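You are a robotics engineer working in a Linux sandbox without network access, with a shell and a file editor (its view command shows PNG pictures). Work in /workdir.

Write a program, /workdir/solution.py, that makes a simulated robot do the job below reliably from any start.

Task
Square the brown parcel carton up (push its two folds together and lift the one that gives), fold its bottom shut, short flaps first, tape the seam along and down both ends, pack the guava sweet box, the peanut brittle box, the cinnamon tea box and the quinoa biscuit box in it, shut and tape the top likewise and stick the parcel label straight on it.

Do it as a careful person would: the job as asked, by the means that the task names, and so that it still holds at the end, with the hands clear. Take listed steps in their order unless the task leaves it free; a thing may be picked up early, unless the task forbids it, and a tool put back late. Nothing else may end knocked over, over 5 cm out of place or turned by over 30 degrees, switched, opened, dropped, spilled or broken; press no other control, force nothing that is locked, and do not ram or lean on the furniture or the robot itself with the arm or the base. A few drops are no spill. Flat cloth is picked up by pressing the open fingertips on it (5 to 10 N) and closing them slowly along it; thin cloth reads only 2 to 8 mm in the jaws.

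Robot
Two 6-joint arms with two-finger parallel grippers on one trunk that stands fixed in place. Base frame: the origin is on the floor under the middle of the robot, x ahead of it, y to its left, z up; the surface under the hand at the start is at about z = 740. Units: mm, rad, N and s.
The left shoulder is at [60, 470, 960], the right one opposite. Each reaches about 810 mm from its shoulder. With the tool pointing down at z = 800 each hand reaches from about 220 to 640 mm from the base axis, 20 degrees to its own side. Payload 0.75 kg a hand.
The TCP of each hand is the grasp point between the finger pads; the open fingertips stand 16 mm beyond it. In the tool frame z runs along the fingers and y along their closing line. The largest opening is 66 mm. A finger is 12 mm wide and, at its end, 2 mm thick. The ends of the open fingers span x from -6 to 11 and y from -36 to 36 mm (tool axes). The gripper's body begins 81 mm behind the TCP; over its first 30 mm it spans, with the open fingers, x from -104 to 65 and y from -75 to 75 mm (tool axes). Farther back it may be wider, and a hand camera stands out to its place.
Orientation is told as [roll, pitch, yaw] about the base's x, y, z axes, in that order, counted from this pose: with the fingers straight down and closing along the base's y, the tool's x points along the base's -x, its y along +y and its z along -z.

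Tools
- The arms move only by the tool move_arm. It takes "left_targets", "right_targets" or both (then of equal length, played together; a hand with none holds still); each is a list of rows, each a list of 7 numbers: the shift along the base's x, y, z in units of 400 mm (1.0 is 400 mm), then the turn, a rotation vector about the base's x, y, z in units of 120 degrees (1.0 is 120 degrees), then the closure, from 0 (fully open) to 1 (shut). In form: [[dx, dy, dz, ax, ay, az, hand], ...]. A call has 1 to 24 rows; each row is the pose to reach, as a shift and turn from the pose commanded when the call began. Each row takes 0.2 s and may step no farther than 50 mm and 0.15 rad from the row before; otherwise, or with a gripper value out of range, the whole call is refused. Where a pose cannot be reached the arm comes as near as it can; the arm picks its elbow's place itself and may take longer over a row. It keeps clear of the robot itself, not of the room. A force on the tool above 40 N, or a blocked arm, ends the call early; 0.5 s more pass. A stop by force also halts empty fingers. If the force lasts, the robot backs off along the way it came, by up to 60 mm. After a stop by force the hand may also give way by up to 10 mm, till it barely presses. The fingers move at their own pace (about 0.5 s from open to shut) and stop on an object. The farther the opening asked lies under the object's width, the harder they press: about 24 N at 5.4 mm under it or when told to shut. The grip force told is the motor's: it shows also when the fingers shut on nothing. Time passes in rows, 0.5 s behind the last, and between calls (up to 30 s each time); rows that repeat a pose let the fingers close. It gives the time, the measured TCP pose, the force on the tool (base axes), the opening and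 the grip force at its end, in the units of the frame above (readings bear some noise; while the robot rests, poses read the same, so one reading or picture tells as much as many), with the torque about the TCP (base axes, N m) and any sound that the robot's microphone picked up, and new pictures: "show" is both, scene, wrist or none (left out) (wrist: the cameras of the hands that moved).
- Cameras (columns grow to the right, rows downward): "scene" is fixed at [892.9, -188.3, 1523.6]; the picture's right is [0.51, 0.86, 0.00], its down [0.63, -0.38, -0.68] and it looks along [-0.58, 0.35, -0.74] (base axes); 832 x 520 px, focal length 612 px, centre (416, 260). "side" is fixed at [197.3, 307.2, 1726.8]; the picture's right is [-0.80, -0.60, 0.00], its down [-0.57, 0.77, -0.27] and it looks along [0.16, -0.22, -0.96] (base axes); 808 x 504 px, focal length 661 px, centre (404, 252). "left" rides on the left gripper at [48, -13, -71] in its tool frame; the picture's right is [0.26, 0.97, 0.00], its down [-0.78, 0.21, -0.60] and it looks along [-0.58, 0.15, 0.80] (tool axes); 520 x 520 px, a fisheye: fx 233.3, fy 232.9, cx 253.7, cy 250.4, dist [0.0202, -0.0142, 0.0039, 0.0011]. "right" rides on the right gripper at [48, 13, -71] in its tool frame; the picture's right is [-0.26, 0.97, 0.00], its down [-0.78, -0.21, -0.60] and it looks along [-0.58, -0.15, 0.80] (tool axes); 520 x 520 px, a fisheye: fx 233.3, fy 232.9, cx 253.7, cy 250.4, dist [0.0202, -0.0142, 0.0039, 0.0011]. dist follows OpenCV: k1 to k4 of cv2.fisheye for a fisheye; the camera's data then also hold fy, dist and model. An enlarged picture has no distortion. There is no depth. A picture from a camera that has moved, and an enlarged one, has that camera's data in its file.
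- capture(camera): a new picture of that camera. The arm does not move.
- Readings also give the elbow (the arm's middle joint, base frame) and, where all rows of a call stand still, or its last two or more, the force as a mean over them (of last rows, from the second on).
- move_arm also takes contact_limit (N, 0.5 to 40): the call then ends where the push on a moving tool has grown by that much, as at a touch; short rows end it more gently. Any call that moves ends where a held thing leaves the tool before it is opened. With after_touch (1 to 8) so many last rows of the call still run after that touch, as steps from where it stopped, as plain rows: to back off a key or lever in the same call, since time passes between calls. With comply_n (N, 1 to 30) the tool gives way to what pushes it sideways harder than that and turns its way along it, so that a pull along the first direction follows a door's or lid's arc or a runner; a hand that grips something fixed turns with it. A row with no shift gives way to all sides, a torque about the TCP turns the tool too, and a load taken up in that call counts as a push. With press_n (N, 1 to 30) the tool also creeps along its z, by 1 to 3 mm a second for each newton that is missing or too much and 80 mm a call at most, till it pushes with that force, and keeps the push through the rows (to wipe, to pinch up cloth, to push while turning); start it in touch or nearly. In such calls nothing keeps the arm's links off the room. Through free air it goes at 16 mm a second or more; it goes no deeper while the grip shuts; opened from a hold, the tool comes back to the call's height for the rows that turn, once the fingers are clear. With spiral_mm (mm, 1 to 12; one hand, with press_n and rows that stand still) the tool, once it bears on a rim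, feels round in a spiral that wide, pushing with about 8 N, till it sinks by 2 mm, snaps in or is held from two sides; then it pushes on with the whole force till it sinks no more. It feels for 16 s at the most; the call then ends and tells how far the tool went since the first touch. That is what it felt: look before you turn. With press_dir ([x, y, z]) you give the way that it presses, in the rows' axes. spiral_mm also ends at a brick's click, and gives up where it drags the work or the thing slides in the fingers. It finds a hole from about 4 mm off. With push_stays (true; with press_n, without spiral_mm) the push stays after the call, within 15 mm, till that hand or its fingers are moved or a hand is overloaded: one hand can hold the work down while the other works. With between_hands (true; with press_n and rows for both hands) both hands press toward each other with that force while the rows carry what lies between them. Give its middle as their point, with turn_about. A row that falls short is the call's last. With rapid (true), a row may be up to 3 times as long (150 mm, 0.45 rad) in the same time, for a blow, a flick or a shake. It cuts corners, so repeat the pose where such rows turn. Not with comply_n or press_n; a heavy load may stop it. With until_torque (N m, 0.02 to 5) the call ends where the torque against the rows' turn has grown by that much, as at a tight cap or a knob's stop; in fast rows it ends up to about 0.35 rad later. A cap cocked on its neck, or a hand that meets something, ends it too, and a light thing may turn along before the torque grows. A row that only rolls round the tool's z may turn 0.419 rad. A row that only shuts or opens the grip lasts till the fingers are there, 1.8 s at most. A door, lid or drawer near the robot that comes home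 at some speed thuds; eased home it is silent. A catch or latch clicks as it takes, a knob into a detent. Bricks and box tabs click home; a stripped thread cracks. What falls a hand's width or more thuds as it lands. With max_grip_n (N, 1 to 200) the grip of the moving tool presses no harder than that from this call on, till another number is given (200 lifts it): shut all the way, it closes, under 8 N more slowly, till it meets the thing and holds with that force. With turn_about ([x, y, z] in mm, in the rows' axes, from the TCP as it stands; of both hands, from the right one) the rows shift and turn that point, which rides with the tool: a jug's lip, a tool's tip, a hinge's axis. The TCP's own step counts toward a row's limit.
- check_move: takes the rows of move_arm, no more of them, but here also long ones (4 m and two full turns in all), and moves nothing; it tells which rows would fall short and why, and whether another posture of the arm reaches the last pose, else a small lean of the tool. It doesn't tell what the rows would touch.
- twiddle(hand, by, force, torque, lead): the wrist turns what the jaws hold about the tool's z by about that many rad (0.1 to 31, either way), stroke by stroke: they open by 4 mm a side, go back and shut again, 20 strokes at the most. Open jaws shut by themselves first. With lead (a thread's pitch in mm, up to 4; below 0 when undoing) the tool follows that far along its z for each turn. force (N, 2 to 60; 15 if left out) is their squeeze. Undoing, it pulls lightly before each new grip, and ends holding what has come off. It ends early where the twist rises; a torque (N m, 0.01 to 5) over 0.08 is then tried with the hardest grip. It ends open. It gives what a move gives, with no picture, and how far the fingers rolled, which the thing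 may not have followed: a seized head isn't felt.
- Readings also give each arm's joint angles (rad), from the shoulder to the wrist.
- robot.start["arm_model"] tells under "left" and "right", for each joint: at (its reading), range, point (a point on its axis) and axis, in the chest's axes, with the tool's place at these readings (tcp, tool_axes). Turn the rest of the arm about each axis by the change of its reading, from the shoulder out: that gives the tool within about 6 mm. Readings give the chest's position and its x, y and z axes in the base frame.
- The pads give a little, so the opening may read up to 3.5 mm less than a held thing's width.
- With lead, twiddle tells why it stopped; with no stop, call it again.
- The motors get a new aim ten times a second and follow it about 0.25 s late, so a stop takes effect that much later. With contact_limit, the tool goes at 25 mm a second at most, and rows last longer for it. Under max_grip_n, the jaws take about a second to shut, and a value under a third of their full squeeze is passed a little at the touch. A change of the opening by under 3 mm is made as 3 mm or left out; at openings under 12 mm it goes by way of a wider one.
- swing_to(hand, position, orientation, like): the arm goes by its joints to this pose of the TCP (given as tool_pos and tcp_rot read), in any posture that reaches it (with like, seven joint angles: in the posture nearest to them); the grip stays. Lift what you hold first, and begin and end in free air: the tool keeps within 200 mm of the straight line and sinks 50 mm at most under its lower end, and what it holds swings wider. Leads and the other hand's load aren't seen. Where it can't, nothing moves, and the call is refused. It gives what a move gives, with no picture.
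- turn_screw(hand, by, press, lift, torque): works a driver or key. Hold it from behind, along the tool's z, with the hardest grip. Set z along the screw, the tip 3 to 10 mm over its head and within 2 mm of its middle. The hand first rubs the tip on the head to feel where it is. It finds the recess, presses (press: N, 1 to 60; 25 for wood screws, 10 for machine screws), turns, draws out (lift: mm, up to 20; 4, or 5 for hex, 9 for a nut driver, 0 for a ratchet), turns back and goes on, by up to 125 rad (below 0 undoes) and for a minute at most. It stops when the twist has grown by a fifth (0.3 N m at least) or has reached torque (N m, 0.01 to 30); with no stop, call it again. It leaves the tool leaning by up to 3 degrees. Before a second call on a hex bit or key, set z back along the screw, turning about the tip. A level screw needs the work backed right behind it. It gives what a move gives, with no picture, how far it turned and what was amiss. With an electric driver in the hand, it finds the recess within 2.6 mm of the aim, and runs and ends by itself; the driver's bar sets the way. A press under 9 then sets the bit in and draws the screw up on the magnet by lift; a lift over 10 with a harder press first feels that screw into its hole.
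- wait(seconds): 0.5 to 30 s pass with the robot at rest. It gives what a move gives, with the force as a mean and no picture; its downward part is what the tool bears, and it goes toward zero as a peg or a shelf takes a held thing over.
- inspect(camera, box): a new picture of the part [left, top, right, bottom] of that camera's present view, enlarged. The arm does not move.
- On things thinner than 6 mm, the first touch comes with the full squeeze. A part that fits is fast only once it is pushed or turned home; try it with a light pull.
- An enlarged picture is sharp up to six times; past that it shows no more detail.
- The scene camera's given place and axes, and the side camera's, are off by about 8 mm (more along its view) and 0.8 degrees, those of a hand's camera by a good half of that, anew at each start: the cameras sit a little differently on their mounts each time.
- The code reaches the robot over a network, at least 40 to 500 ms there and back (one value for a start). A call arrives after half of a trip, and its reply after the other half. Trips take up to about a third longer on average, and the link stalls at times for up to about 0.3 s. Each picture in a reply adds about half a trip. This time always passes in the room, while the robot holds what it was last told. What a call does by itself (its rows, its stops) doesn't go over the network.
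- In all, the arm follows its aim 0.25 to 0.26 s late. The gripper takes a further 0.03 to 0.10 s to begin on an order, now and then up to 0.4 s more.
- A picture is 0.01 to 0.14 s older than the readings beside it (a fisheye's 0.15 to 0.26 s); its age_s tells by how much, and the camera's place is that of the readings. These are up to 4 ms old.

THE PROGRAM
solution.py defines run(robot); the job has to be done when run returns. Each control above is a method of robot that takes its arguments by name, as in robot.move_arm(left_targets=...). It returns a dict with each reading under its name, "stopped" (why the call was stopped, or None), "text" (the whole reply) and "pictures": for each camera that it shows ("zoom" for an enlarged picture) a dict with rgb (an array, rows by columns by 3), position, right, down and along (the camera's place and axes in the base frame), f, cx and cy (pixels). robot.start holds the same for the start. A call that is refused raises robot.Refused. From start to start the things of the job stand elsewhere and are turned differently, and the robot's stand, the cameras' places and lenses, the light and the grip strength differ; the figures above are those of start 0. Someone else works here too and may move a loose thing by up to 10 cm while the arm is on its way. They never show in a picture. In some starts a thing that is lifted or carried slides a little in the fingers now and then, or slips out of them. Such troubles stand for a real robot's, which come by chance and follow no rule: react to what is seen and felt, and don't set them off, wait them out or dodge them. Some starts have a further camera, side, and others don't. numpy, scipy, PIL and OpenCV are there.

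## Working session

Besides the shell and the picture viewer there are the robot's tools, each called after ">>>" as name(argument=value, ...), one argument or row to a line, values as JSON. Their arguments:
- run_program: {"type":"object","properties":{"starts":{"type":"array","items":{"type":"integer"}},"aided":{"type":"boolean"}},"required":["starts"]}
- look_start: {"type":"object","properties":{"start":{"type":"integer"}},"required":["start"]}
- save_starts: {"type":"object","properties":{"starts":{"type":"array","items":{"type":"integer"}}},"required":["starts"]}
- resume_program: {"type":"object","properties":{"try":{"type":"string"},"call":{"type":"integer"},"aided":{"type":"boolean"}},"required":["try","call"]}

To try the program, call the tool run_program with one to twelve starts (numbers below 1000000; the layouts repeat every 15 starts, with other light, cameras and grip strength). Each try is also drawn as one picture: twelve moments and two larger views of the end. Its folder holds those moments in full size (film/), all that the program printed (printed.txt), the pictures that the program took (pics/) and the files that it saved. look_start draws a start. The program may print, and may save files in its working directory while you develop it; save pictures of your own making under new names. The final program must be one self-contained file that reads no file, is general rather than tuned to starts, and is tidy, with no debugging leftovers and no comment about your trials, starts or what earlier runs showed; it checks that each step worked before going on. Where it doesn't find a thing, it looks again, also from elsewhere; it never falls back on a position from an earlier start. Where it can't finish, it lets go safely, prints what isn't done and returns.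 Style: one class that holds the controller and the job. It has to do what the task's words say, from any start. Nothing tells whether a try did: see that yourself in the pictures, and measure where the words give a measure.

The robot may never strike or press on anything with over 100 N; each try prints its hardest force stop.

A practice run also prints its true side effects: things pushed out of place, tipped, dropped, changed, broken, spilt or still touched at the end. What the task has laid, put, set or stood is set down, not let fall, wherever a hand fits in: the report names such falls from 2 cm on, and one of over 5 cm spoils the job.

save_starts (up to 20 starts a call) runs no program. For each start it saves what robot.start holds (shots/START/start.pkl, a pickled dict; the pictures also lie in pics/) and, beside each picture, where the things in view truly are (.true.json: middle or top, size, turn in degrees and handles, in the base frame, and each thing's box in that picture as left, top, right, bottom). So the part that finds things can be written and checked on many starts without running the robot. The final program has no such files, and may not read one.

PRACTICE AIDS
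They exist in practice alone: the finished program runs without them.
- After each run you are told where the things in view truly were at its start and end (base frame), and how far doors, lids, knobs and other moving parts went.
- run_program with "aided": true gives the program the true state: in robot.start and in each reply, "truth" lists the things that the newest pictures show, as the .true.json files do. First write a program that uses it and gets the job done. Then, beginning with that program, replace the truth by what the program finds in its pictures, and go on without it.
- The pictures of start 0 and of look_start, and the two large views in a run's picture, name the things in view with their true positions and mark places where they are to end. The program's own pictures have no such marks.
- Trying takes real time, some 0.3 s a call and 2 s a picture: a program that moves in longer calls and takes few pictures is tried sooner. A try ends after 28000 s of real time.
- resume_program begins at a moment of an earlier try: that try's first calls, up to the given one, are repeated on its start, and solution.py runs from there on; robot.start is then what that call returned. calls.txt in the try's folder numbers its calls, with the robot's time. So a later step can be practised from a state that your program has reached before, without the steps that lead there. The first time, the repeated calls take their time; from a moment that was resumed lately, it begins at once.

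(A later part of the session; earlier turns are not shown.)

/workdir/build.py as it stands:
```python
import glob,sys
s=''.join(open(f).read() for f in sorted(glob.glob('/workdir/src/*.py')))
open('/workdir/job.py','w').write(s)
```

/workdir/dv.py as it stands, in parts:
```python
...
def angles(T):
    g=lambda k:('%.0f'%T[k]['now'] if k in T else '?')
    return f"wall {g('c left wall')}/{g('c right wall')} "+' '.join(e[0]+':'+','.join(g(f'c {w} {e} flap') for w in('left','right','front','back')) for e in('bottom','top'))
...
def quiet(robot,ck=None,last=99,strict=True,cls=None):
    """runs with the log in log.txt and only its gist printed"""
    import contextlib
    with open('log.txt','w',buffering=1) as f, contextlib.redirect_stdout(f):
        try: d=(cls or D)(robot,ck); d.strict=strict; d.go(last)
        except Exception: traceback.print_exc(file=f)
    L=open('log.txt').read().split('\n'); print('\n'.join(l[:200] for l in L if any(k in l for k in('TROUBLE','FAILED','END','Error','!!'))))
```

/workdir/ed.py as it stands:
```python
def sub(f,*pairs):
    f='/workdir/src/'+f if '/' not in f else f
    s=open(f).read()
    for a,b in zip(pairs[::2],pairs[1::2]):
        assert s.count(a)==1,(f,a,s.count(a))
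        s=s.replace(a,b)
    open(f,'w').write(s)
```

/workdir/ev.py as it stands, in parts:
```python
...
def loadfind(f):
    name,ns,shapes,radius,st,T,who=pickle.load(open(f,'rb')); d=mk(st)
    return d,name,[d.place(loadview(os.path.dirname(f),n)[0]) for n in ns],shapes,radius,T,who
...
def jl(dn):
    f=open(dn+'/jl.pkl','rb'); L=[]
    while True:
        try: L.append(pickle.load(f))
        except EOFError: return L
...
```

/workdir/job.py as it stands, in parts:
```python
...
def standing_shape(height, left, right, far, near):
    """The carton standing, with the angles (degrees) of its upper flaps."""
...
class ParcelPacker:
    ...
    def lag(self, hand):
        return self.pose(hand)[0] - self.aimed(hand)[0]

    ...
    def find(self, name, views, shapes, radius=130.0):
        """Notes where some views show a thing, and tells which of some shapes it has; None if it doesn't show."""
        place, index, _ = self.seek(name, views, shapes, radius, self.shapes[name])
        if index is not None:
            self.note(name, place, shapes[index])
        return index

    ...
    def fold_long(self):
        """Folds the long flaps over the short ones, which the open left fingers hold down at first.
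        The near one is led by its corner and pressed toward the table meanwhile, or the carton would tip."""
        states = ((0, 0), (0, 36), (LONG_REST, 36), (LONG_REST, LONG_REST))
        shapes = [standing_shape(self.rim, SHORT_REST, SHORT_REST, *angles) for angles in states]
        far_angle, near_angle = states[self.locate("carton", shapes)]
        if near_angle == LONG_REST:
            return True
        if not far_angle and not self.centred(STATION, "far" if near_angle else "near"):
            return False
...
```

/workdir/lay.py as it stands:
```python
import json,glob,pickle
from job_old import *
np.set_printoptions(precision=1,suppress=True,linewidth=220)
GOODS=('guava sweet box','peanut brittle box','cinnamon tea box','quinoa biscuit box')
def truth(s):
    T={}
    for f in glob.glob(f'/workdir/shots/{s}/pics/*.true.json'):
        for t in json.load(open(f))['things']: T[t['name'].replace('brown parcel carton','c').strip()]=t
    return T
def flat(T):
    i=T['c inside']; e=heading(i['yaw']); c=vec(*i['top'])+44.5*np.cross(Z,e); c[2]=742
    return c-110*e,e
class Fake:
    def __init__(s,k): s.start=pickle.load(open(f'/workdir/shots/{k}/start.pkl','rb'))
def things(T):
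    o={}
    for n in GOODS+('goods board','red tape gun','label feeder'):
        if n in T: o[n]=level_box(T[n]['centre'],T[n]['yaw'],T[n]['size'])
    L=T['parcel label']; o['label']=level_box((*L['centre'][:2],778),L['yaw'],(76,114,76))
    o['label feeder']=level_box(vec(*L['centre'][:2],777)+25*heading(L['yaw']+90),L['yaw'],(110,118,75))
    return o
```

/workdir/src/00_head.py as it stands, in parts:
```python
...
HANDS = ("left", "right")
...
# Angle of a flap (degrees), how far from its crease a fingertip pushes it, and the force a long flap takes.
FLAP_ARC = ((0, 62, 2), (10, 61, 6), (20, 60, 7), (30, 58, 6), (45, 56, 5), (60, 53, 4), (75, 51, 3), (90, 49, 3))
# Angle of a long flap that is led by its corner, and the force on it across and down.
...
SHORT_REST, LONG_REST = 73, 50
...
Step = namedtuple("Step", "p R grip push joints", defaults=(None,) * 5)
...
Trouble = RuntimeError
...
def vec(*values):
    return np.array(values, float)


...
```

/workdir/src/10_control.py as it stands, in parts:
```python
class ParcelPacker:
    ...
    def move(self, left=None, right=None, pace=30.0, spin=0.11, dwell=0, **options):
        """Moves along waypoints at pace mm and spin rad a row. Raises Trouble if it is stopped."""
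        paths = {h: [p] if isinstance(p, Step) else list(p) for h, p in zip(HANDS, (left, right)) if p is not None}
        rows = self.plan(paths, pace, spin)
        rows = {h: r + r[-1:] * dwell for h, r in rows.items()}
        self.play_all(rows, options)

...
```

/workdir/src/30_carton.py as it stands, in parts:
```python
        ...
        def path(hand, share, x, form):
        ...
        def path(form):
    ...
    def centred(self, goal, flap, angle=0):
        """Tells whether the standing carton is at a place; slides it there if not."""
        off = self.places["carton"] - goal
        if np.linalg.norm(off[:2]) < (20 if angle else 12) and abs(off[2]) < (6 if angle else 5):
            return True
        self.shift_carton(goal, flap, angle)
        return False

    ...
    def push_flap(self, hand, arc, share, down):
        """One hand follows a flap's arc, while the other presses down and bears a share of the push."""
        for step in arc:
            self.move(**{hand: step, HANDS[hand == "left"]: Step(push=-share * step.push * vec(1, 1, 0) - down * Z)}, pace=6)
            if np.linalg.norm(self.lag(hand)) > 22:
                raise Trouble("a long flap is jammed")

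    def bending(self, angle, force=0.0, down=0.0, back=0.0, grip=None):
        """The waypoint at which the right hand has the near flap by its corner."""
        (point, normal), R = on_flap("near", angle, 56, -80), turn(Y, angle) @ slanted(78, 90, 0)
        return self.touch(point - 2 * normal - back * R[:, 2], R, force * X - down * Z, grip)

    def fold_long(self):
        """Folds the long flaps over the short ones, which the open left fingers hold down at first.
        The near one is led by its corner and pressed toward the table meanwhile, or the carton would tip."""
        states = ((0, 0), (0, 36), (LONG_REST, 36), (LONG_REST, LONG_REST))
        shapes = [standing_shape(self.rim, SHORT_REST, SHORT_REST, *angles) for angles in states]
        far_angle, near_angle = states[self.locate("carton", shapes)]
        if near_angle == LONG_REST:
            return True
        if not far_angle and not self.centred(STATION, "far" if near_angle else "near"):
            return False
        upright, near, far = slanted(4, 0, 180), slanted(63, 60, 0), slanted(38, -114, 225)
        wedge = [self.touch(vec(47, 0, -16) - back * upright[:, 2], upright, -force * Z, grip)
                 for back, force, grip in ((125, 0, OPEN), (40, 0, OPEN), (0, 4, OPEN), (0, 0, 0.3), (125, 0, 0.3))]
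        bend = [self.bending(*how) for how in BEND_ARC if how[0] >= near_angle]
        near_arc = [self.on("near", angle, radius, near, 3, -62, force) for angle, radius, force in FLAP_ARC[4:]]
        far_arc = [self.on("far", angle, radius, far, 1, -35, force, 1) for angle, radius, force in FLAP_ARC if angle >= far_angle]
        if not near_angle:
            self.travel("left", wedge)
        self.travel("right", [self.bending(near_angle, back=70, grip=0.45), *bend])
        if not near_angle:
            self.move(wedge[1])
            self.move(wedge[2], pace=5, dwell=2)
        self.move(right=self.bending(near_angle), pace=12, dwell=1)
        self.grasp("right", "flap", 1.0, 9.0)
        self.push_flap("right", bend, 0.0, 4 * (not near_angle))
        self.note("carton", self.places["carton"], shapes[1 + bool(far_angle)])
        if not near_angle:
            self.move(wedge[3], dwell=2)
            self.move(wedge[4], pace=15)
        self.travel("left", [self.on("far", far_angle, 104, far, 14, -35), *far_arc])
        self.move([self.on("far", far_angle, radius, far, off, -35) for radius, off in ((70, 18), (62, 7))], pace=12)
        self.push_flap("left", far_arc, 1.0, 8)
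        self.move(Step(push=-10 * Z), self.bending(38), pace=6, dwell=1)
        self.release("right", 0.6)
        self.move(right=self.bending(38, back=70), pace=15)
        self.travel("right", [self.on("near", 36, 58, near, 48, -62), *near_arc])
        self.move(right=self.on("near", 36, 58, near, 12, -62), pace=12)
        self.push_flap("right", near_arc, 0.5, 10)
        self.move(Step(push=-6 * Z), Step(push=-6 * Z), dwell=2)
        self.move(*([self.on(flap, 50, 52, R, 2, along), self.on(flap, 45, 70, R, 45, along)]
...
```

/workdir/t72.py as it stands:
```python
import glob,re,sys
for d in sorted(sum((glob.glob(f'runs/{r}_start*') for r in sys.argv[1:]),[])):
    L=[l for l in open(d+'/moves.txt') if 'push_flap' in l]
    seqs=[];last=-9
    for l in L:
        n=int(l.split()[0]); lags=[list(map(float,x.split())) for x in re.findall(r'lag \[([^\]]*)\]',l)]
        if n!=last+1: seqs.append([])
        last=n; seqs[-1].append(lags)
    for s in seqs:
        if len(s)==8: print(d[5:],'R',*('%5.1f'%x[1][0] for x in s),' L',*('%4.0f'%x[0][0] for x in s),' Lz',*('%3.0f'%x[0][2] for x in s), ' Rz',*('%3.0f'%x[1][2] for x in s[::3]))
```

```bash
cd /workdir; for d in runs/085_start* runs/092_start*; do echo $d $(grep -A40 "== 6 " $d/log.txt | sed '/== 7/q' | grep "loca carton" | tail -2 | sed 's/.*carton//; s/moved.*err/err/' | tr -s ' '); done | cut -c6-220
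```

```text
085_start54 0 [423.2 264.2 -10. ] err [ 3.2 -0.8 0.3] q63 wall 87/87 b:74,75,0,0 t:?,-0,1,? 3 [424.8 263.2 -11. ] err [ 1.7 -0.2 -0.4] q62 wall 88/88 b:88,89,49,53 t:?,-0,-1,?
085_start55 0 [422.2 265.2 -8.4] err [ 1.9 0.3 -0.3] q71 wall 87/87 b:74,73,0,0 t:?,0,1,? 3 [423.8 262.2 -9.4] err [ 0.2 0.5 -0.6] q66 wall 88/88 b:88,88,48,53 t:?,0,-0,?
085_start56 0 [419.5 264.5 -7.5] err [ 1.8 0.5 -0.2] q63 wall 87/87 b:74,78,0,0 t:?,-0,1,? 3 [418.2 265. -6.8] err [ 0.2 0.2 -0.2] q57 wall 88/88 b:88,89,49,53 t:?,-0,1,?
085_start57 0 [417.8 266.5 -9.1] err [ 0.4 2. -0. ] q60 wall 87/87 b:76,75,0,0 t:?,-0,1,? 3 [416.8 265. -10.1] err [ 0.2 0.5 -0.7] q58 wall 88/88 b:88,88,48,53 t:?,-0,1,?
085_start58 0 [419.5 257. -12.2] err [ 4.2 -1.7 -0.4] q66 wall 87/87 b:75,75,-0,-1 t:?,0,1,? 3 [420. 259.5 -11.5] err [ 3. -0.5 -0.2] q64 wall 88/88 b:88,89,49,53 t:?,0,-0,?
085_start59 0 [420.8 266.8 -8.1] err [ 2.2 0.8 -0.2] q67 wall 87/87 b:74,74,0,-0 t:?,-0,1,? 3 [421.5 268.8 -8. ] err [ 0.3 2.2 -0.6] q63 wall 89/89 b:88,88,48,53 t:?,-0,-0,?
085_start60 0 [414.2 256. -12. ] err [ 1.5 -0.7 -0.2] q64 wall 87/87 b:76,76,0,0 t:?,0,1,? 3 [416. 254. -13.] err [ 1.7 0.3 -0.1] q61 wall 89/89 b:88,88,48,53 t:?,0,0,?
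085_start61 0 [422.5 265.8 -7.2] err [ 3.5 1.1 -0.6] q66 wall 87/87 b:74,86,-0,0 t:?,0,1,? 3 [422.5 268.8 -9. ] err [ 1.5 2.5 -2.4] q59 wall 89/89 b:88,88,48,53 t:?,0,1,?
085_start62 0 [418.2 262.8 -8.5] err [ 0.8 -0.4 0.4] q56 wall 87/87 b:74,74,0,0 t:?,-0,1,? 3 [418.2 258.5 -10.2] err [-1.7 0.5 -0.6] q53 wall 90/90 b:87,87,49,53 t:?,-0,0,?
085_start63 0 [415.2 257.8 -12.5] err [ 2.5 1. -0.7] q74 wall 87/87 b:75,76,0,-0 t:?,-0,1,? 3 [416.2 256. -13.2] err [-0.2 1. -0.7] q68 wall 88/88 b:88,89,49,53 t:?,-0,-1,?
085_start64 0 [420. 260. -11.5] err [ 1. 0.6 -0.8] q64 wall 87/87 b:76,74,0,0 t:?,-0,1,? 3 [423.5 259.2 -12. ] err [ 1.3 2.5 -0.5] q63 wall 89/89 b:88,88,48,53 t:?,-0,-0,?
085_start65 0 [412. 258. -12.] err [-1.8 0.3 -0.2] q68 wall 87/87 b:76,75,-0,0 t:?,1,1,? 3 [414. 258.5 -12. ] err [-1.8 1. -0.2] q66 wall 88/88 b:89,89,49,53 t:?,1,-0,?
092_start67 0 [425.2 260.2 -7.1] err [ 3.3 -0.8 0. ] q68 wall 87/87 b:74,75,0,-0 t:?,-0,1,? 3 [423.2 264. -4. ] err [3.8 0.3 0.3] q66 wall 88/88 b:88,88,49,53 t:?,-0,1,?
092_start68 0 [418. 263. -11.] err [-0.2 -1. -0.6] q64 wall 87/87 b:74,74,-0,0 t:?,-0,1,? 3 [417.2 265.8 -11.4] err [-1.3 3.5 -1. ] q62 wall 89/89 b:87,88,48,53 t:?,-0,0,?
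092_start69 0 [420.8 264. -9. ] err [ 3.3 0.3 -0.1] q63 wall 87/87 b:75,87,0,1 t:?,-0,1,? 3 [421.5 266.8 -8.8] err [ 1. 0.8 -0.3] q61 wall 88/88 b:88,89,49,53 t:?,-0,-1,?
092_start70 0 [419. 260.2 -11.5] err [ 1.8 1.8 -0.6] q71 wall 87/87 b:75,82,-0,0 t:?,-0,1,? 3 [422. 259.2 -12.1] err [ 1. 1.8 -0.3] q64 wall 89/89 b:88,88,49,53 t:?,-0,-0,?
092_start71 0 [421.2 266.5 -9. ] err [ 1.7 -0.5 0.4] q65 wall 87/87 b:75,75,0,0 t:?,-0,1,? 3 [419.2 268.2 -10. ] err [ 0.9 -0.2 -0.8] q58 wall 89/89 b:88,88,49,53 t:?,-0,1,?
092_start72 0 [415.5 263. -9.1] err [ 1.2 1.5 -0. ] q64 wall 87/87 b:75,83,0,0 t:?,-0,1,? 3 [416.5 263.2 -9.9] err [-1.8 -0.2 -1.2] q62 wall 88/88 b:89,89,49,53 t:?,-0,-1,?
092_start73 0 [417. 257.5 -12. ] err [ 2.2 -0. -0.6] q71 wall 87/87 b:74,75,-0,0 t:?,0,1,? 3 [420. 260. -12.1] err [ 0.5 1. -1.1] q68 wall 88/88 b:88,89,48,53 t:?,0,-1,?
092_start74 0 [421.5 267. -9. ] err [ 2. -0.2 -0.1] q65 wall 87/87 b:75,76,0,0 t:?,-0,0,? 3 [420.5 269. -10.1] err [ 1.5 3. -0.3] q60 wall 89/89 b:87,88,49,53 t:?,-0,2,?
092_start75 0 [421. 263.8 -8.9] err [2. 0.3 0.3] q68 wall 87/87 b:77,75,0,-0 t:?,0,1,? 3 [424.5 263. -9. ] err [ 1.1 1.5 -0.4] q62 wall 88/88 b:88,88,50,53 t:?,0,-0,?
092_start76 None [424.5 262.8 -9.9] err [ 56.7 -13.3 -3.9] q45 wall 88/88 b:88,86,50,19 t:?,1,8,? 3 [371. 278.8 -6.5] err [ 3.2 2.7 -0.5] q68 wall 88/88 b:88,86,50,19 t:?,1,?,?
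092_start77 0 [416.8 259.2 -11. ] err [ 0.5 0.3 -0.6] q59 wall 87/87 b:74,82,-0,0 t:?,-0,1,? 3 [417.2 262. -11. ] err [-0.2 2. -1. ] q58 wall 89/89 b:88,88,48,53 t:?,-0,0,?
092_start78 0 [417. 252. -12.5] err [-1.5 0. -0.9] q65 wall 87/87 b:75,87,0,1 t:?,-0,1,? 3 [417. 254.2 -12.5] err [-4. -1.2 -0.7] q59 wall 88/88 b:88,88,48,53 t:?,-0,-0,?
```

```bash
cd /workdir; cat > t73.py <<'E'
from ev import *
from multiprocessing import Pool
def one(f):
    d,name,views,shapes,radius,T,who=loadfind(f)
    if len(shapes)!=4 or not np.allclose(shapes[0],standing_shape(d.rim,SHORT_REST,SHORT_REST,0,0)): return
    out=[]
    for extra in ((0,50),(18,50)):
        states=((0,0),(0,36),(50,36),extra,(50,50)); d=loadfind(f)[0]
        i=d.find(name,views,[standing_shape(d.rim,SHORT_REST,SHORT_REST,*a) for a in states],radius); out.append(None if i is None else states[i])
    return f[5:],out,angles(T)
fs=[]
for dn in sorted(glob.glob('runs/092_start*')):
    L=open(dn+'/log.txt').read().split('\n'); on=False
    for l in L:
        if '==' in l: on='long flaps' in l
        elif on and 'loca carton' in l and (' 3 [' in l or 'None' in l): fs.append(f'{dn}/find{int(l.split()[0]):04d}ca.pkl')
for r in Pool(2).map(one,fs): print(r)
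E
OMP_NUM_THREADS=1 python3 t73.py | cut -c1-150
```

```text
('092_start67/find0227ca.pkl', [(50, 50), (50, 50)], 'wall 88/88 b:88,88,49,53 t:?,-0,1,?')
('092_start67/find0643ca.pkl', [(50, 50), (50, 50)], 'wall 88/88 b:?,90,90,90 t:88,88,53,47')
('092_start68/find0194ca.pkl', [(50, 50), (50, 50)], 'wall 89/89 b:87,88,48,53 t:?,-0,0,?')
('092_start68/find0597ca.pkl', [(50, 50), (50, 50)], 'wall 90/90 b:?,90,90,90 t:87,87,53,47')
('092_start69/find0208ca.pkl', [(50, 50), (50, 50)], 'wall 88/88 b:88,89,49,53 t:?,-0,-1,?')
('092_start69/find0578ca.pkl', [(50, 50), (50, 50)], 'wall 88/88 b:?,90,?,90 t:89,88,53,47')
('092_start70/find0200ca.pkl', [(50, 50), (50, 50)], 'wall 89/89 b:88,88,49,53 t:?,-0,-0,?')
('092_start70/find0616ca.pkl', [(50, 50), (50, 50)], 'wall 89/89 b:?,90,90,90 t:88,88,53,47')
('092_start71/find0189ca.pkl', [(50, 50), (50, 50)], 'wall 89/89 b:88,88,49,53 t:?,-0,1,?')
('092_start71/find0581ca.pkl', [(50, 50), (50, 50)], 'wall 89/89 b:?,90,90,90 t:88,87,53,47')
('092_start72/find0182ca.pkl', [(50, 50), (50, 50)], 'wall 88/88 b:89,89,49,53 t:?,-0,-1,?')
('092_start72/find0554ca.pkl', [(50, 50), (50, 50)], 'wall 88/88 b:?,90,90,90 t:89,89,53,48')
('092_start73/find0178ca.pkl', [(50, 50), (50, 50)], 'wall 88/88 b:88,89,48,53 t:?,0,-1,?')
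('092_start73/find0568ca.pkl', [(50, 50), (50, 50)], 'wall 88/88 b:?,90,?,90 t:89,88,53,48')
('092_start74/find0182ca.pkl', [(50, 50), (50, 50)], 'wall 89/89 b:87,88,49,53 t:?,-0,2,?')
('092_start74/find0606ca.pkl', [(50, 50), (50, 50)], 'wall 90/90 b:?,90,90,90 t:87,87,53,47')
('092_start75/find0203ca.pkl', [(50, 50), (50, 50)], 'wall 88/88 b:88,88,50,53 t:?,0,-0,?')
('092_start75/find0574ca.pkl', [(50, 50), (50, 50)], 'wall 88/88 b:?,90,90,90 t:88,88,53,47')
('092_start76/find0215ca.pkl', [None, (18, 50)], 'wall 88/88 b:88,86,50,19 t:?,1,8,?')
('092_start76/find0219ca.pkl', [(50, 50), (18, 50)], 'wall 88/88 b:88,86,50,19 t:?,1,?,?')
('092_start77/find0211ca.pkl', [(50, 50), (50, 50)], 'wall 89/89 b:88,88,48,53 t:?,-0,0,?')
('092_start77/find0584ca.pkl', [(50, 50), (50, 50)], 'wall 89/89 b:?,90,90,90 t:88,88,53,46')
('092_start78/find0178ca.pkl', [(50, 50), (50, 50)], 'wall 88/88 b:88,88,48,53 t:?,-0,-0,?')
('092_start78/find0580ca.pkl', [(50, 50), (50, 50)], 'wall 89/89 b:?,90,?,90 t:88,88,53,49')
```

```bash
cd /workdir; python3 - <<'E'
from ed import *
sub('30_carton.py','''        """One hand follows a flap's arc, while the other presses down and bears a share of the push."""
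        for step in arc:
            self.move(**{hand: step, HANDS[hand == "left"]: Step(push=-share * step.push * vec(1, 1, 0) - down * Z)}, pace=6)
            if np.linalg.norm(self.lag(hand)) > 22:
                raise Trouble("a long flap is jammed")
''','''        """One hand follows a flap's arc, while the other presses down and bears a share of the push.
        Where the carton gives way, the first one follows it and the other bears more."""
        other = HANDS[hand == "left"]
        start = self.lag(other)
        for step in arc:
            given = share * (self.lag(other) - start) * (X + Y)
            backing = -share * step.push * (X + Y) - 0.6 * given - down * Z
            self.move(**{hand: step._replace(p=step.p + given), other: Step(push=backing)}, pace=6)
            if max(np.linalg.norm(self.lag(h)) for h in HANDS) > 22:
                raise Trouble("a long flap is jammed")
''')
sub('30_carton.py','''        states = ((0, 0), (0, 36), (LONG_REST, 36), (LONG_REST, LONG_REST))
''','''        states = ((0, 0), (0, 36), (LONG_REST, 36), (18, LONG_REST), (LONG_REST, LONG_REST))
''')
sub('30_carton.py','''        if near_angle == LONG_REST:
            return True
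        if not far_angle and not self.centred(''','''        if far_angle == near_angle == LONG_REST:
            return True
        if far_angle < LONG_REST and not self.centred(''')
sub('30_carton.py','shapes[1 + bool(far_angle)]','shapes[1 + (far_angle == LONG_REST)]')
sub('30_carton.py','self.push_flap("left", far_arc, 1.0, 8)','self.push_flap("left", far_arc, 1.0, 11)')
sub('00_head.py','FLAP_ARC = ((0, 62, 2), (10, 61, 6), (20, 60, 7), (30, 58, 6), (45, 56, 5), (60, 53, 4), (75, 51, 3), (90, 49, 3))',
 'FLAP_ARC = ((0, 62, 2), (10, 61, 6), (20, 60, 7), (30, 58, 7), (45, 56, 7), (60, 53, 4), (75, 51, 3), (90, 49, 3))')
E
grep -n "FLAP_ARC" src/*.py; python3 build.py; cat > solution.py <<'E'
import sys; sys.path.insert(0,'/workdir')
from dv import *
def run(robot): quiet(robot,'/workdir/runs/092_start76/s06_165.ck',last=7,strict=False)
E
```

```text
src/00_head.py:78:FLAP_ARC = ((0, 62, 2), (10, 61, 6), (20, 60, 7), (30, 58, 7), (45, 56, 7), (60, 53, 4), (75, 51, 3), (90, 49, 3))
src/30_carton.py:249:        arc = [(angle, radius - angle / 30, 1, 2 + angle / 45) for angle, radius, _ in FLAP_ARC]
src/30_carton.py:311:        near_arc = [self.on("near", angle, radius, near, 3, -62, force) for angle, radius, force in FLAP_ARC[4:]]
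src/30_carton.py:312:        far_arc = [self.on("far", angle, radius, far, 1, -35, force, 1) for angle, radius, force in FLAP_ARC if angle >= far_angle]
```

```bash
cd /workdir; python3 - <<'E'
from ed import *
sub('30_carton.py','near, 3, -62, force) for angle','near, 3, -62, min(force, 5)) for angle')
E
python3 build.py
```

```text
(no output)
```

>>> resume_program(
  try="092_start76",
  call=165,
  aided=true,
)

```text
start 76: the program ran to its end; ended at 618 s after 53 calls; force stops 0; side effects: none; picture: runs/093_start76/film.png
truly, at the start (base frame, mm): brown parcel carton middle [450.0, 357.0, 742.0], turned -91.0 degrees; guava sweet box middle [366.0, 4.0, 768.0], turned -104.0 degrees; brown parcel carton inside top [406.0, 357.0, 818.0], turned -91.0 degrees; peanut brittle box middle [340.0, -105.0, 766.0], turned -104.0 degrees; cinnamon tea box middle [450.0, -17.0, 769.0], turned -104.0 degrees; quinoa biscuit box middle [424.0, -125.0, 767.0], turned -104.0 degrees; parcel label middle [562.0, 6.0, 815.0], turned -102.0 degrees; brown parcel carton left bottom flap middle [366.0, 393.0, 748.0], turned to 0.0 degrees (shut 90.0, open 0.0); brown parcel carton left wall middle [451.0, 392.0, 748.0], turned to 2.0 degrees (shut 90.0, open 0.0); goods board middle [395.0, -61.0, 744.0], turned -104.0 degrees; brown parcel carton front bottom flap middle [361.0, 358.0, 742.0], turned to 0.0 degrees (shut 90.0, open 0.0); brown parcel carton left top flap middle [536.0, 391.0, 748.0], turned to 0.0 degrees (shut 90.0, open 0.0); brown parcel carton front top flap middle [539.0, 356.0, 742.0], turned to 0.0 degrees (shut 90.0, open 0.0); brown parcel carton back bottom flap middle [360.0, 208.0, 751.0], turned to 0.0 degrees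 (shut 90.0, open 0.0); red tape gun middle [476.0, 631.0, 769.0], turned 8.0 degrees; brown parcel carton back wall middle [449.0, 207.0, 751.0], turned to 178.0 degrees (shut 90.0, open 0.0)
truly, at the end (base frame, mm): brown parcel carton middle [350.0, 277.0, 866.0], turned -99.0 degrees; guava sweet box middle [366.0, 4.0, 768.0], turned -104.0 degrees; brown parcel carton inside top [426.0, 265.0, 911.0], turned -99.0 degrees; peanut brittle box middle [340.0, -105.0, 766.0], turned -104.0 degrees; cinnamon tea box middle [450.0, -17.0, 769.0], turned -104.0 degrees; quinoa biscuit box middle [424.0, -125.0, 767.0], turned -104.0 degrees; parcel label middle [562.0, 6.0, 815.0], turned -102.0 degrees; brown parcel carton front bottom flap middle [378.0, 273.0, 942.0], turned to 48.9 degrees (shut 90.0, open 0.0); brown parcel carton left bottom flap middle [436.0, 336.0, 915.0], turned to 88.0 degrees (shut 90.0, open 0.0); brown parcel carton left wall middle [444.0, 373.0, 866.0], turned to 88.6 degrees (shut 90.0, open 0.0); brown parcel carton back bottom flap middle [471.0, 254.0, 940.0], turned to 53.1 degrees (shut 90.0, open 0.0); brown parcel carton right bottom flap middle [414.0, 190.0, 914.0], turned to 88.2 degrees (shut 90.0, open 0.0); brown parcel carton back wall middle [501.0, 249.0, 866.0], turned to 91.4 degrees (shut 90.0, open 0.0); brown parcel carton front top flap middle [350.0, 277.0, 778.0], turned to -0.3 degrees (shut 90.0, open 0.0); brown parcel carton left top flap middle [444.0, 373.0, 782.0], turned to 0.0 degrees (shut 90.0, open 0.0); brown parcel carton right wall middle [407.0, 153.0, 866.0], turned to 88.6 degrees (shut 90.0, open 0.0)
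truly, parts that move: brown parcel carton left bottom flap turns from 90 (shut) to 0 (open) degrees: 0 at the start, 0 to 140.5 on the way, 88 at the end; brown parcel carton left wall turns from 90 (shut) to 0 (open) degrees: 2 at the start, 2 to 135 on the way, 88.6 at the end; brown parcel carton front bottom flap turns from 90 (shut) to 0 (open) degrees: 0 at the start, -0.9 to 90.3 on the way, 48.9 at the end; brown parcel carton left top flap turns from 90 (shut) to 0 (open) degrees: 0 at the start, 0 to 0 on the way, 0 at the end; brown parcel carton front top flap turns from 90 (shut) to 0 (open) degrees: 0 at the start, -0.3 to 3.1 on the way, -0.3 at the end; brown parcel carton back bottom flap turns from 90 (shut) to 0 (open) degrees: 0 at the start, -4.1 to 90.3 on the way, 53.1 at the end; brown parcel carton back wall turns from 90 (shut) to 0 (open) degrees: 178 at the start, 45 to 178 on the way, 91.4 at the end; brown parcel carton back top flap turns from 90 (shut) to 0 (open) degrees: 0 at the start, 0 to 3.2 on the way, 2.1 at the end
 218 END stage 7 t=618
```

```bash
cd /workdir; python3 t72.py 093; tail -5 runs/093_start76/log.txt | cut -c1-200
```

```text
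093_start76 R  -0.9  -0.4  -2.5  -2.4  -2.3  -2.3  -0.7   1.7  L    0   -1   -1   -1   -0   -0   -0   -0  Lz  -2  -2  -0  -0  -1   3   5   3  Rz  -2  -3  -4
resume /workdir/runs/092_start76/s06_165.ck
 165 == 6 fold the bottom's long flaps t=483/0
 170   loca carton 0 [425.2 263.2  -9.5] moved [-0.8 -3.8  0. ] err [ 3.   0.5 -0.8] q75 wall 87/87 b:75,76,0,0 t:0,0,0,0
 215   loca carton 4 [426.5 264.2 -10.1] moved [ 1.2  1.  -0.6] err [ 1.   1.2 -0.7] q69 wall 89/89 b:88,88,49,53 t:?,0,-0,?
 218 END stage 7 t=618
```

```bash
cd /workdir; sed -n '/== 19 /,/== 20 /p' runs/092_start75/log.txt | cut -c1-170 | grep -v "    \[\|wall \["; awk '$1>=610 && $1<=620' runs/092_start75/moves.txt | cut -c1-200; python3 - <<'E'
from ev import *
for r in jl('runs/092_start75'):
    if 612<=r[0]<=617: print(r[0],r[1],r[2]*57.3,r[6]*57.3,r[8],len(r[9]))
E
```

```text
 574 == 19 tape the top t=1543/2047
 578   loca carton 1 [414.  261.  -13.2] moved [0.  1.  0.2] err [0.2 1.  0.4] q70 wall 88/88 b:?,?,90,90 t:88,88,53,47
 580   loca gun 0 [363.  577.   -1.8] moved [ 1.   0.  -1.1] err [-1.   1.   0.2] q89 
 582   lie right [363.  577.   -1.8] ([357.0, 575.0, 769.0], [451.0, 590.0, 769.0], -2.0, 0)
 585   conf gun 0 [362.8 577.   -1.5] moved [-0.2  0.   0.2] err [-1.2  1.   0.5] q87 
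 591   hold [ 3.5  0.8 44.  -0.9] 21578 handle [-2.8 -0.6 -1.6] centre [4.2 1.6 1.2]
 597   hold [ 4.   1.1 43.8 -1. ] 22562 handle [-2.5 -0.6 -1. ] centre [3.7 0.7 0.6]
 604   hold [ 3.5  1.6 43.5 -2.8] 21537 handle [-3.7  0.4  0.8] centre [3.3 1.1 1.8]
 615   hold [ 5.5  0.6 42.5  0.8] 15066 handle [-3.6  0.2  0.2] centre [ 3.7 -1.  -0.5]
 616 TROUBLE a move was cut short (out of reach) [('tape', 1555), ('tape_right', 1608), ('move', 494)]
 634   loca carton 0 [415.  260.2 -13.5] moved [ 1.  -0.8 -0.2] err [1.1 0.2 0.1] q77 wall 88/88 b:90,?,90,90 t:90,90,90,90
 636   tape False 55 47 42 37 32 25 18 10 4 3 8 14 19 23 25 25 27 32 6 27 27
 636   tape True 96 94 97 93
 638   tape True 89 84 90 94 97 99 99 97 96 97 100 95 99 100 96 93 94 93 93 90 98
 638   tape False 6 4 0 2
 641   loca gun 0 [363.2 577.5  -1.9] moved [-2.2 -1.  -0.1] err [-1.   1.  -0.9] q86 
 643   lie right [363.2 577.5  -1.9] ([357.0, 577.0, 769.0], [451.0, 592.0, 769.0], -1.0, 0)
 646   conf gun 0 [362.8 578.   -1.1] moved [-0.5  0.5  0.8] err [-1.5  1.5 -0.1] q88 
 652   hold [ 3.8 -1.  43.5 -0.9] 21224 handle [-1.8 -0.6 -1.8] centre [ 5.7  0.9 -0.5]
 658   hold [ 1.8  0.5 44.  -0.6] 23201 handle [-3.3  0.4 -0.7] centre [3.  1.  1.8]
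 665   hold [ 1.8  1.  43.2 -1.9] 19249 handle [-3.3  0.3  0.8] centre [3.4 0.8 2. ]
 676   hold [ 2.8  0.  42.8  0.5] 15091 handle [-4.7 -0.2  0.3] centre [3.2 0.  0.1]
 702   loca carton 0 [415.  260.8 -13.6] moved [ 0.   0.5 -0.1] err [ 1.5  0.3 -0.4] q75 wall 88/88 b:90,?,90,90 t:90,90,90,90
 704   tape False 55 46 42 35 29 22 15 8 1 3 10 15 18 22 24 23 27 30 5 26 25
 704   tape True 97 98 94 100
 706   tape True 83 84 86 96 94 97 95 95 96 99 97 96 96 96 94 94 91 91 86 86 94
 706   tape True 80 85 87 75
 706 == 20 put the tape gun back t=1910/2604
610 travel 714 | r [-73.6 -90.2  52.6] lag [-0.6 -0.2  0.6] F [-0.4 -8.1  0.7] w 20.1 
611 tape_right 1604 | r [-57.5 -75.3  10.2] lag [ 0.5 -0.4  6. ] F [-1.5  0.9 16.8] w 18.6 
612 tape_right 1605 heard: rip, rip | l [  7.6 -36.  190.2] lag [-0.3  0.4  1.1] F [-0.9  2.1  3.8] w 21.7 
613 tape_right 1605 heard: rip | l [  1.3 -95.3 173.4] lag [ -6.1   0.9 -15.2] F [-2.9  3.4 -5.2] w 21.7 
614 tape_right 1606 | l [   4.8 -204.9  186.3] lag [-3.  -0.9 -2.3] F [-3.4  5.7 -5.3] w 21.7 
616 tape_right 1608 heard: snap | l [  -3.8 -238.8  109.7] lag [0. 0. 0.] F [ 1.  -1.2 -0.7] w 21.7 
618 travel 714 | l [  74.1 -108.4  183. ] lag [ 0.8  1.8 -4.8] F [ 8.7 -6.1 -2.1] w 21.7 
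619 travel 714 | l [ 43.6  82.2 136.7] lag [ 0.6 -0.3 -4.8] F [ 6.8  0.7 -3.4] w 21.7 
620 travel 714 | l [-73.  307.7  -0.5] lag [-0.9  0.  -3.5] F [ 3.7  3.3 -6.7] w 21.7 
612 left [ 37.1 -15.7 123.8 -10.7  22.5  40.9] [ 37.1 -15.9 123.9 -10.7  22.4  42.4] tape_right 13
613 left [ 48.  -10.1 118.4 -29.2  25.9  64.9] [ 48.2  -9.7 119.7 -27.8  26.1  64.5] tape_right 12
614 left [ 69.   13.9  87.1 -47.5  63.8  67.9] [ 69.2  13.6  87.8 -47.2  63.3  68.2] tape_right 17
616 left [ 76.2  29.1  84.1 -59.9  71.2  76.8] [ 76.2  29.1  84.1 -59.9  71.2  76.8] tape_right 10
```

```bash
cd /workdir; awk '$1>=134 && $1<=139' runs/092_start70/moves.txt | cut -c1-200;  awk '$1>=514 && $1<=519' runs/092_start71/moves.txt | cut -c1-200; grep -B3 -A8 "TROUBLE" runs/092_start70/log.txt | cut -c1-170 | head -30; for d in runs/092_start*; do echo $d $(grep "pressed" $d/log.txt | cut -c1-140) $(grep -c "tape True" $d/log.txt) $(grep -c "tape False" $d/log.txt); done
```

```text
134 travel 714 | l [ 35.7 -98.3 105. ] lag [ 0.8 -0.8  0. ] F [-5.   3.3 -2.1] w 55.0 
135 crease_short 1307 | l [ 35.  -98.3  52.2] lag [-0.1 -0.9  0.2] F [ 0.5 -1.2  1.4] w 55.0 
136 crease_short 1308 | l [ 34.5 -94.3 -10.5] lag [-0.6  1.2  0.5] F [ 1.4 -0.2  5.4] w 54.8 
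137 crease_short 1311 | l [ 33.6 -97.2 -37.7] lag [-1.3  1.1 -3.6] F [-1.   1.3  0.3] w 30.6 
138 crease_short 1313 | l [ 36.4 -99.3 112.8] lag [ 1.2 -1.7  7.8] F [ 0.1 -0.7 -2.5] w 54.6 
514 travel 714 | l [ 34.3  96.4 104.7] lag [-0.6 -1.1 -0.3] F [-5.2 -0.1  0. ] w 55.0 
515 crease_short 1307 | l [34.7 97.4 53.5] lag [-0.4 -0.1  1.5] F [ 0.6 -0.3  3.1] w 55.0 
516 crease_short 1308 | l [ 35.8  93.7 -10.4] lag [ 0.6 -1.7  0.6] F [ 2.9 -0.5  5.6] w 55.0 
517 crease_short 1311 | l [ 36.2  96.8 -27.8] lag [ 1.  -1.6  6.2] F [-0.2  1.2  6.1] w 30.8 
518 crease_short 1313 | l [ 38.4  97.5 109.5] lag [3.1 0.  4.5] F [ 0.6 -0.4 -3.7] w 54.8 
 302 == 10 stand it upright t=752/1070
 306   loca carton 0 [411.2 267.   -7.8] moved [0.5 0.  0.2] err [-0.6  1.1 -0.2] q65 wall 89/89 b:90,?,90,90 t:0,-0,-0,1
 311   conf carton 0 [397.5 279.  -11.2] moved [-13.8  12.   -3.5] err [-14.4  13.1  -3.7] q68 wall 89/89 b:?,90,90,90 t:0,-0,-0,1
 311 TROUBLE the carton seems to have moved [('<lambda>', 1935), ('stand_up', 1201), ('confirm', 995)]
 317   loca carton 0 [411.2 265.8  -8.9] moved [ 13.8 -13.2   2.4] err [-0.5 -0.2 -1.3] q65 wall 89/89 b:90,90,90,90 t:0,-0,-0,1
 322   conf carton 0 [396.2 275.  -15.9] moved [-15.    9.2  -7. ] err [-15.6   9.1  -8.3] q68 wall 89/89 b:?,90,90,90 t:0,-0,-0,1
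 334   loca carton 1 [432.  329.5 -11. ] moved [2.  1.5 1. ] err [1.2 2.3 0.8] q65 wall 89/89 b:?,90,?,90 t:-0,0,1,1
 334 == 11 pack the guava sweet box t=834/1159
 338   loca carton 0 [432.5 330.2 -11. ] moved [0.5 0.8 0. ] err [1.7 3.  0.8] q65 wall 89/89 b:?,90,?,90 t:-0,0,1,1
 341   loca guava  0 [413.5 -51.  -84.4] moved [-1.  -1.   0.6] err [-1.5 -1.   0.6] q80 
 345   conf guava  0 [438.  -65.5 -84.2] moved [ 24.5 -14.5   0.1] err [-1.   2.5 -0.2] q90 
 345 TROUBLE the guava sweet box seems to have moved [('<lambda>', 1936), ('pack', 1730), ('carry', 1678)]
 351   loca carton 0 [433.  329.8 -11.2] moved [ 0.5 -0.5 -0.2] err [2.3 2.5 0.6] q66 wall 89/89 b:?,90,90,90 t:-0,0,1,1
 354   loca guava  0 [437.2 -68.8 -85.6] moved [-0.8 -3.2 -1.4] err [-1.8 -0.8 -1.6] q80 
 358   conf guava  0 [439.8 -67.8 -83.8] moved [2.5 1.  1.9] err [0.8 0.2 0.2] q84 
 371   loca carton 0 [433.2 329.8 -11.1] moved [0.2 0.  0.1] err [2.5 2.5 0.7] q65 wall 89/89 b:?,90,?,90 t:-0,0,1,1
 375   loca guava  0 [385.   92.5 100.4] moved [0.  2.5 0.4] err [1.  2.5 0.4] q87 
 378   conf guava  0 [385.5  89.8 100. ] moved [ 0.5 -2.8 -0.4] err [ 1.5 -0.2  0. ] q87 
 388   inside guava  True 0.13 [ 10.9   1.6 180.9]
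 388 == 12 pack the peanut brittle box t=969/1309
runs/092_start67 779 pressed True (np.float64(0.8809483128370671), array([ 2. , 3.2, -0.5])) [-31.8 2.9 -0.5] 6 2
runs/092_start68 735 pressed True (np.float64(0.9204613097867284), array([ 4.8, -0.5, -0.9])) [-29.2 0.4 -1.4] 6 2
runs/092_start69 715 pressed True (np.float64(0.9225931198892734), array([ 0.8, -2.2, -1. ])) [-31.7 -1.8 -1.1] 6 2
runs/092_start70 756 pressed True (np.float64(0.8856930660691984), array([0. , 4. , 1.4])) [-34.7 3.6 0.9] 6 2
runs/092_start71 785 pressed True (np.float64(0.8968405253054064), array([9. , 1.5, 0.9])) [-23.4 1.9 0.1] 8 4
runs/092_start72 693 pressed True (np.float64(0.8900847594978616), array([ 0.5, -1.5, 0. ])) [-33.3 -2.8 0.5] 6 2
runs/092_start73 707 pressed True (np.float64(0.8776876330563103), array([ 6.2, 1.2, -1.5])) [-28.4 1.9 -0.5] 6 2
runs/092_start74 744 pressed True (np.float64(0.8949207535236509), array([ 4., 0., -1.])) [-30. -0.2 -0.7] 6 2
runs/092_start75 772 pressed True (np.float64(0.8934826961786886), array([ 7. , 0. , -1.5])) [-26.5 1.3 -0.8] 8 4
runs/092_start76 0 0
runs/092_start77 730 pressed True (np.float64(0.8974801374037864), array([1.2, 0.8, 1.2])) [-31.2 1.4 1.4] 6 2
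runs/092_start78 766 pressed True (np.float64(0.895563570631715), array([-3.8, -8. , -0.8])) [-34.2 -10. -0.2] 6 2
```

```bash
cd /workdir; grep -n "tape \(True\|False\)\|== 7\|== 19\|hold" runs/092_start71/log.txt | cut -c1-150; for d in runs/092_start*; do echo $d $(grep "hold" $d/log.txt | awk '{gsub(/\[|\]/," "); printf "%s ",$5}'); done
```

```text
31: 189 == 7 tape the bottom t=452/676
36: 206   hold [-6.5 -1.2 54.   0. ] 18435 handle [-7.5 -0.3  0.7] centre [-0.6  0.4  1.1]
37: 212   hold [-8.  -1.  54.1  0. ] 19475 handle [-9.5  0.3  1. ] centre [-1.6 -0.1  2.4]
42: 219   hold [-7.  -1.  54.1 -1.5] 22152 handle [-8.8 -0.3  0.8] centre [-2.   1.1  1.7]
43: 230   hold [-6.2 -1.  53.6 -1. ] 14841 handle [-8.   1.   2.1] centre [-1.1  1.4  2.1]
45: 258   tape False 4 1 1 0 0 2 3 1 6 9 13 14 16 19 20 21 20 19 16 13 6
46: 258   tape True 82 77 72 73
47: 260   tape True 85 84 86 87 90 90 91 91 90 92 90 91 89 90 90 91 91 92 89 89 89
48: 260   tape True 88 92 95 91
109: 581 == 19 tape the top t=1412/1904
114: 598   hold [-4.2  2.4 41.4  0. ] 21013 handle [-7.5  0.   1.6] centre [-0.4 -0.   1.3]
115: 604   hold [-5.2  1.8 42.5 -0.6] 22234 handle [-8.1 -0.4  1.5] centre [-1.2  1.   1.8]
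120: 611   hold [-5.2  3.  41.6 -1.1] 19075 handle [-8.7  0.1  2.3] centre [-1.8  0.2  2.3]
121: 622   hold [-5.2  3.8 41.6 -0.9] 16529 handle [-9.2  0.9  3.1] centre [-2.3  1.4  3.6]
123: 650   tape False 54 45 40 31 25 17 13 9 3 3 4 5 7 6 4 0 3 16 9 13 15
124: 650   tape True 94 88 91 89
125: 652   tape True 82 84 85 87 93 92 94 93 92 93 96 95 94 94 94 94 92 90 88 88 91
126: 652   tape False 3 34 77 79
130: 666   hold [-1.   2.2 42.5 -1. ] 21557 handle [-6.3 -0.6 -0.4] centre [0.5 1.1 0.9]
131: 672   hold [-2.5  2.  42.8 -1. ] 22210 handle [-8.1 -0.9  0.1] centre [-0.4  0.5  1.5]
136: 679   hold [-1.5  3.2 42.4 -1.8] 19496 handle [-7.4 -0.4  1.1] centre [-0.   1.   2.2]
137: 690   hold [-2.   4.  41.4 -0.8] 17511 handle [-7.8 -0.   3. ] centre [-1.1  1.2  2.1]
139: 718   tape False 56 46 38 31 25 19 14 8 2 3 5 6 6 6 4 3 2 15 9 13 14
140: 718   tape True 86 88 88 91
141: 720   tape True 82 84 85 89 86 90 94 94 94 93 92 93 94 92 92 94 88 92 89 87 88
142: 720   tape True 81 83 85 79
runs/092_start67 56.2 56.2 55.9 55.9 55.9 55.8 55.6 55.6
runs/092_start68 50.1 50.2 50.2 49.6 51. 51. 50.8 50.5
runs/092_start69 55.8 55.8 55.2 54.9 43.8 43.2 43.5 43.
runs/092_start70 57.2 57. 57. 56.9 54.4 54.5 54.5 54.4
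runs/092_start71 54. 54.1 54.1 53.6 41.4 42.5 41.6 41.6 42.5 42.8 42.4 41.4
runs/092_start72 55.5 55.5 54.8 54.8 56. 56.1 55.1 54.4
runs/092_start73 47.1 44.6 44.1 44.6 43.8 42.9 43.9 43.6
runs/092_start74 44.2 44. 44. 43.2 43.8 43. 43.2 44.5
runs/092_start75 43.8 44.2 45. 43.9 44. 43.8 43.5 42.5 43.5 44. 43.2 42.8
runs/092_start76 53.5 54.2 54.2 53.1 54.9 55. 55. 51. 54.5 54.5 54.9 54.9 54.2 54.2 54.5 53.2
runs/092_start77 55. 55.2 55. 55. 54.4 54.1 53.6 53.6
runs/092_start78 53.2 52.1 53.1 50.9 53.5 53.5 53.5 52.5
```

```bash
cd /workdir; for d in runs/085_start* runs/077_start*; do echo $d $(grep "  hold" $d/log.txt | awk '{gsub(/\[|\]/," "); printf "%s ",$5}' | cut -c1-90) "| retapes" $(grep -c "tape False" $d/log.txt); done; grep "take_gun" runs/092_start71/moves.txt runs/092_start69/moves.txt | cut -c1-170
```

```text
runs/085_start54 43.5 43.8 42.9 43. 44.5 44. 43.6 43.5 | retapes 2
runs/085_start55 55.5 55.9 55.1 54.8 55.2 55.6 55.2 54.8 | retapes 2
runs/085_start56 54. 54.2 53.4 53.4 54. 53.9 53.9 54. | retapes 2
runs/085_start57 57.4 57.4 57.4 57.4 56.5 56.5 56.5 56. | retapes 2
runs/085_start58 58.6 58.6 57.9 55.9 58.6 58.6 58.6 54.9 59. 59. 57.5 56.2 | retapes 4
runs/085_start59 55.4 55.1 55. 54.6 55.2 55.2 55.2 55.2 | retapes 2
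runs/085_start60 44. 44. 43.5 42.9 46. 44.2 44. 43.9 | retapes 2
runs/085_start61 54.9 54.6 54.6 54.8 56. 56.1 55.9 56. | retapes 2
runs/085_start62 43.1 43.2 43.6 43.6 44. 44. 43.8 43.6 45. 44. 43.8 43.6 | retapes 4
runs/085_start63 56.1 56.4 55.6 55.6 57. 56.5 56.5 56.9 | retapes 2
runs/085_start64 44. 43.2 43. 43. 42.9 42.4 42.2 41.6 | retapes 4
runs/085_start65 44.9 44.8 44.2 44.2 44. 44. 43.5 43.8 | retapes 1
runs/077_start30 53.1 53.5 52.4 54.2 54.2 54. | retapes 2
runs/077_start31 55. 55. 54.6 | retapes 1
runs/077_start32 55.1 55.1 55.1 55.2 54.8 55. 48.1 48.1 47.5 | retapes 4
runs/077_start33 52.8 52.6 52.2 50. 49.5 50. 77.1 40. 39.5 50.2 49.8 50.5 49.9 49.9 50.6 50. 49.5 48.8 | retapes 16
runs/077_start34 | retapes 0
runs/077_start35 54. 54.5 53.4 57.5 56.6 56.4 54.2 54.1 49.5 48.8 48.8 | retapes 8
runs/077_start36 55.9 55.9 55.4 55.1 54.6 54.4 55.5 54.6 54.1 | retapes 4
runs/077_start37 55. 56. 55.5 46.1 46.1 46.1 | retapes 3
runs/077_start38 55.2 55.4 54.9 54.8 54.8 53.8 | retapes 2
runs/077_start39 56. 55.8 53.9 55.5 55.5 54.8 55.8 55.5 55. 55.8 55.8 54.4 57.4 57.2 56.8 | retapes 8
runs/077_start40 52.1 52.2 52.5 56.2 56.2 56. 53.4 53.6 52.8 54.8 55.5 52.9 53.6 53.1 | retapes 9
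runs/077_start41 57. 57. 56. 57.2 57.2 56.9 55. 54.5 53.5 55.1 54.1 54.6 55. 54.9 54.6 | retapes 8
runs/092_start71/moves.txt:201 take_gun 1503 | l [ -60.2  319.2 -158.6] lag [-1.5  0.7 -0.7] F [-1.5 -1.2  2.9] w 52.9 
runs/092_start71/moves.txt:203 take_gun 1511 | l [-60.5 318.2 -74.9] lag [-1.8 -0.4 -3.9] F [ 0.1 -0.6 -7.8] w 21.8 
runs/092_start71/moves.txt:593 take_gun 1503 | l [-64.2 320.9 -83.5] lag [-0.3 -0.1  0.4] F [-2.5 -2.1  2.7] w 52.9 
runs/092_start71/moves.txt:595 take_gun 1511 | l [-65.1 320.4   1.4] lag [-1.1 -0.6 -1.6] F [ 0.6 -0.2 -8.3] w 21.8 
runs/092_start71/moves.txt:661 take_gun 1503 | l [-65.7 322.1 -82.7] lag [-0.4 -0.3  1.2] F [-2.2 -2.1  3.7] w 52.6 
runs/092_start71/moves.txt:663 take_gun 1511 | l [-65.9 322.4   0.4] lag [-0.6  0.  -2.6] F [-0.6 -0.4 -8. ] w 21.8 
runs/092_start69/moves.txt:220 take_gun 1503 | l [   3.7  260.  -156.8] lag [1.8 1.7 1.1] F [-1.6 -0.5  3.4] w 53.0 
runs/092_start69/moves.txt:222 take_gun 1511 | l [  1.1 259.9 -72.9] lag [-0.7  1.5 -1.9] F [ 0.4  0.7 -7.2] w 21.8 
runs/092_start69/moves.txt:590 take_gun 1503 | l [ -3.7 265.1 -83.2] lag [1.9 0.4 0.6] F [-2.  -1.7  1.9] w 53.0 
runs/092_start69/moves.txt:592 take_gun 1511 | l [ -5.  266.4   0.1] lag [ 0.8  1.6 -3. ] F [ 1.6  0.9 -7.3] w 21.8 
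```

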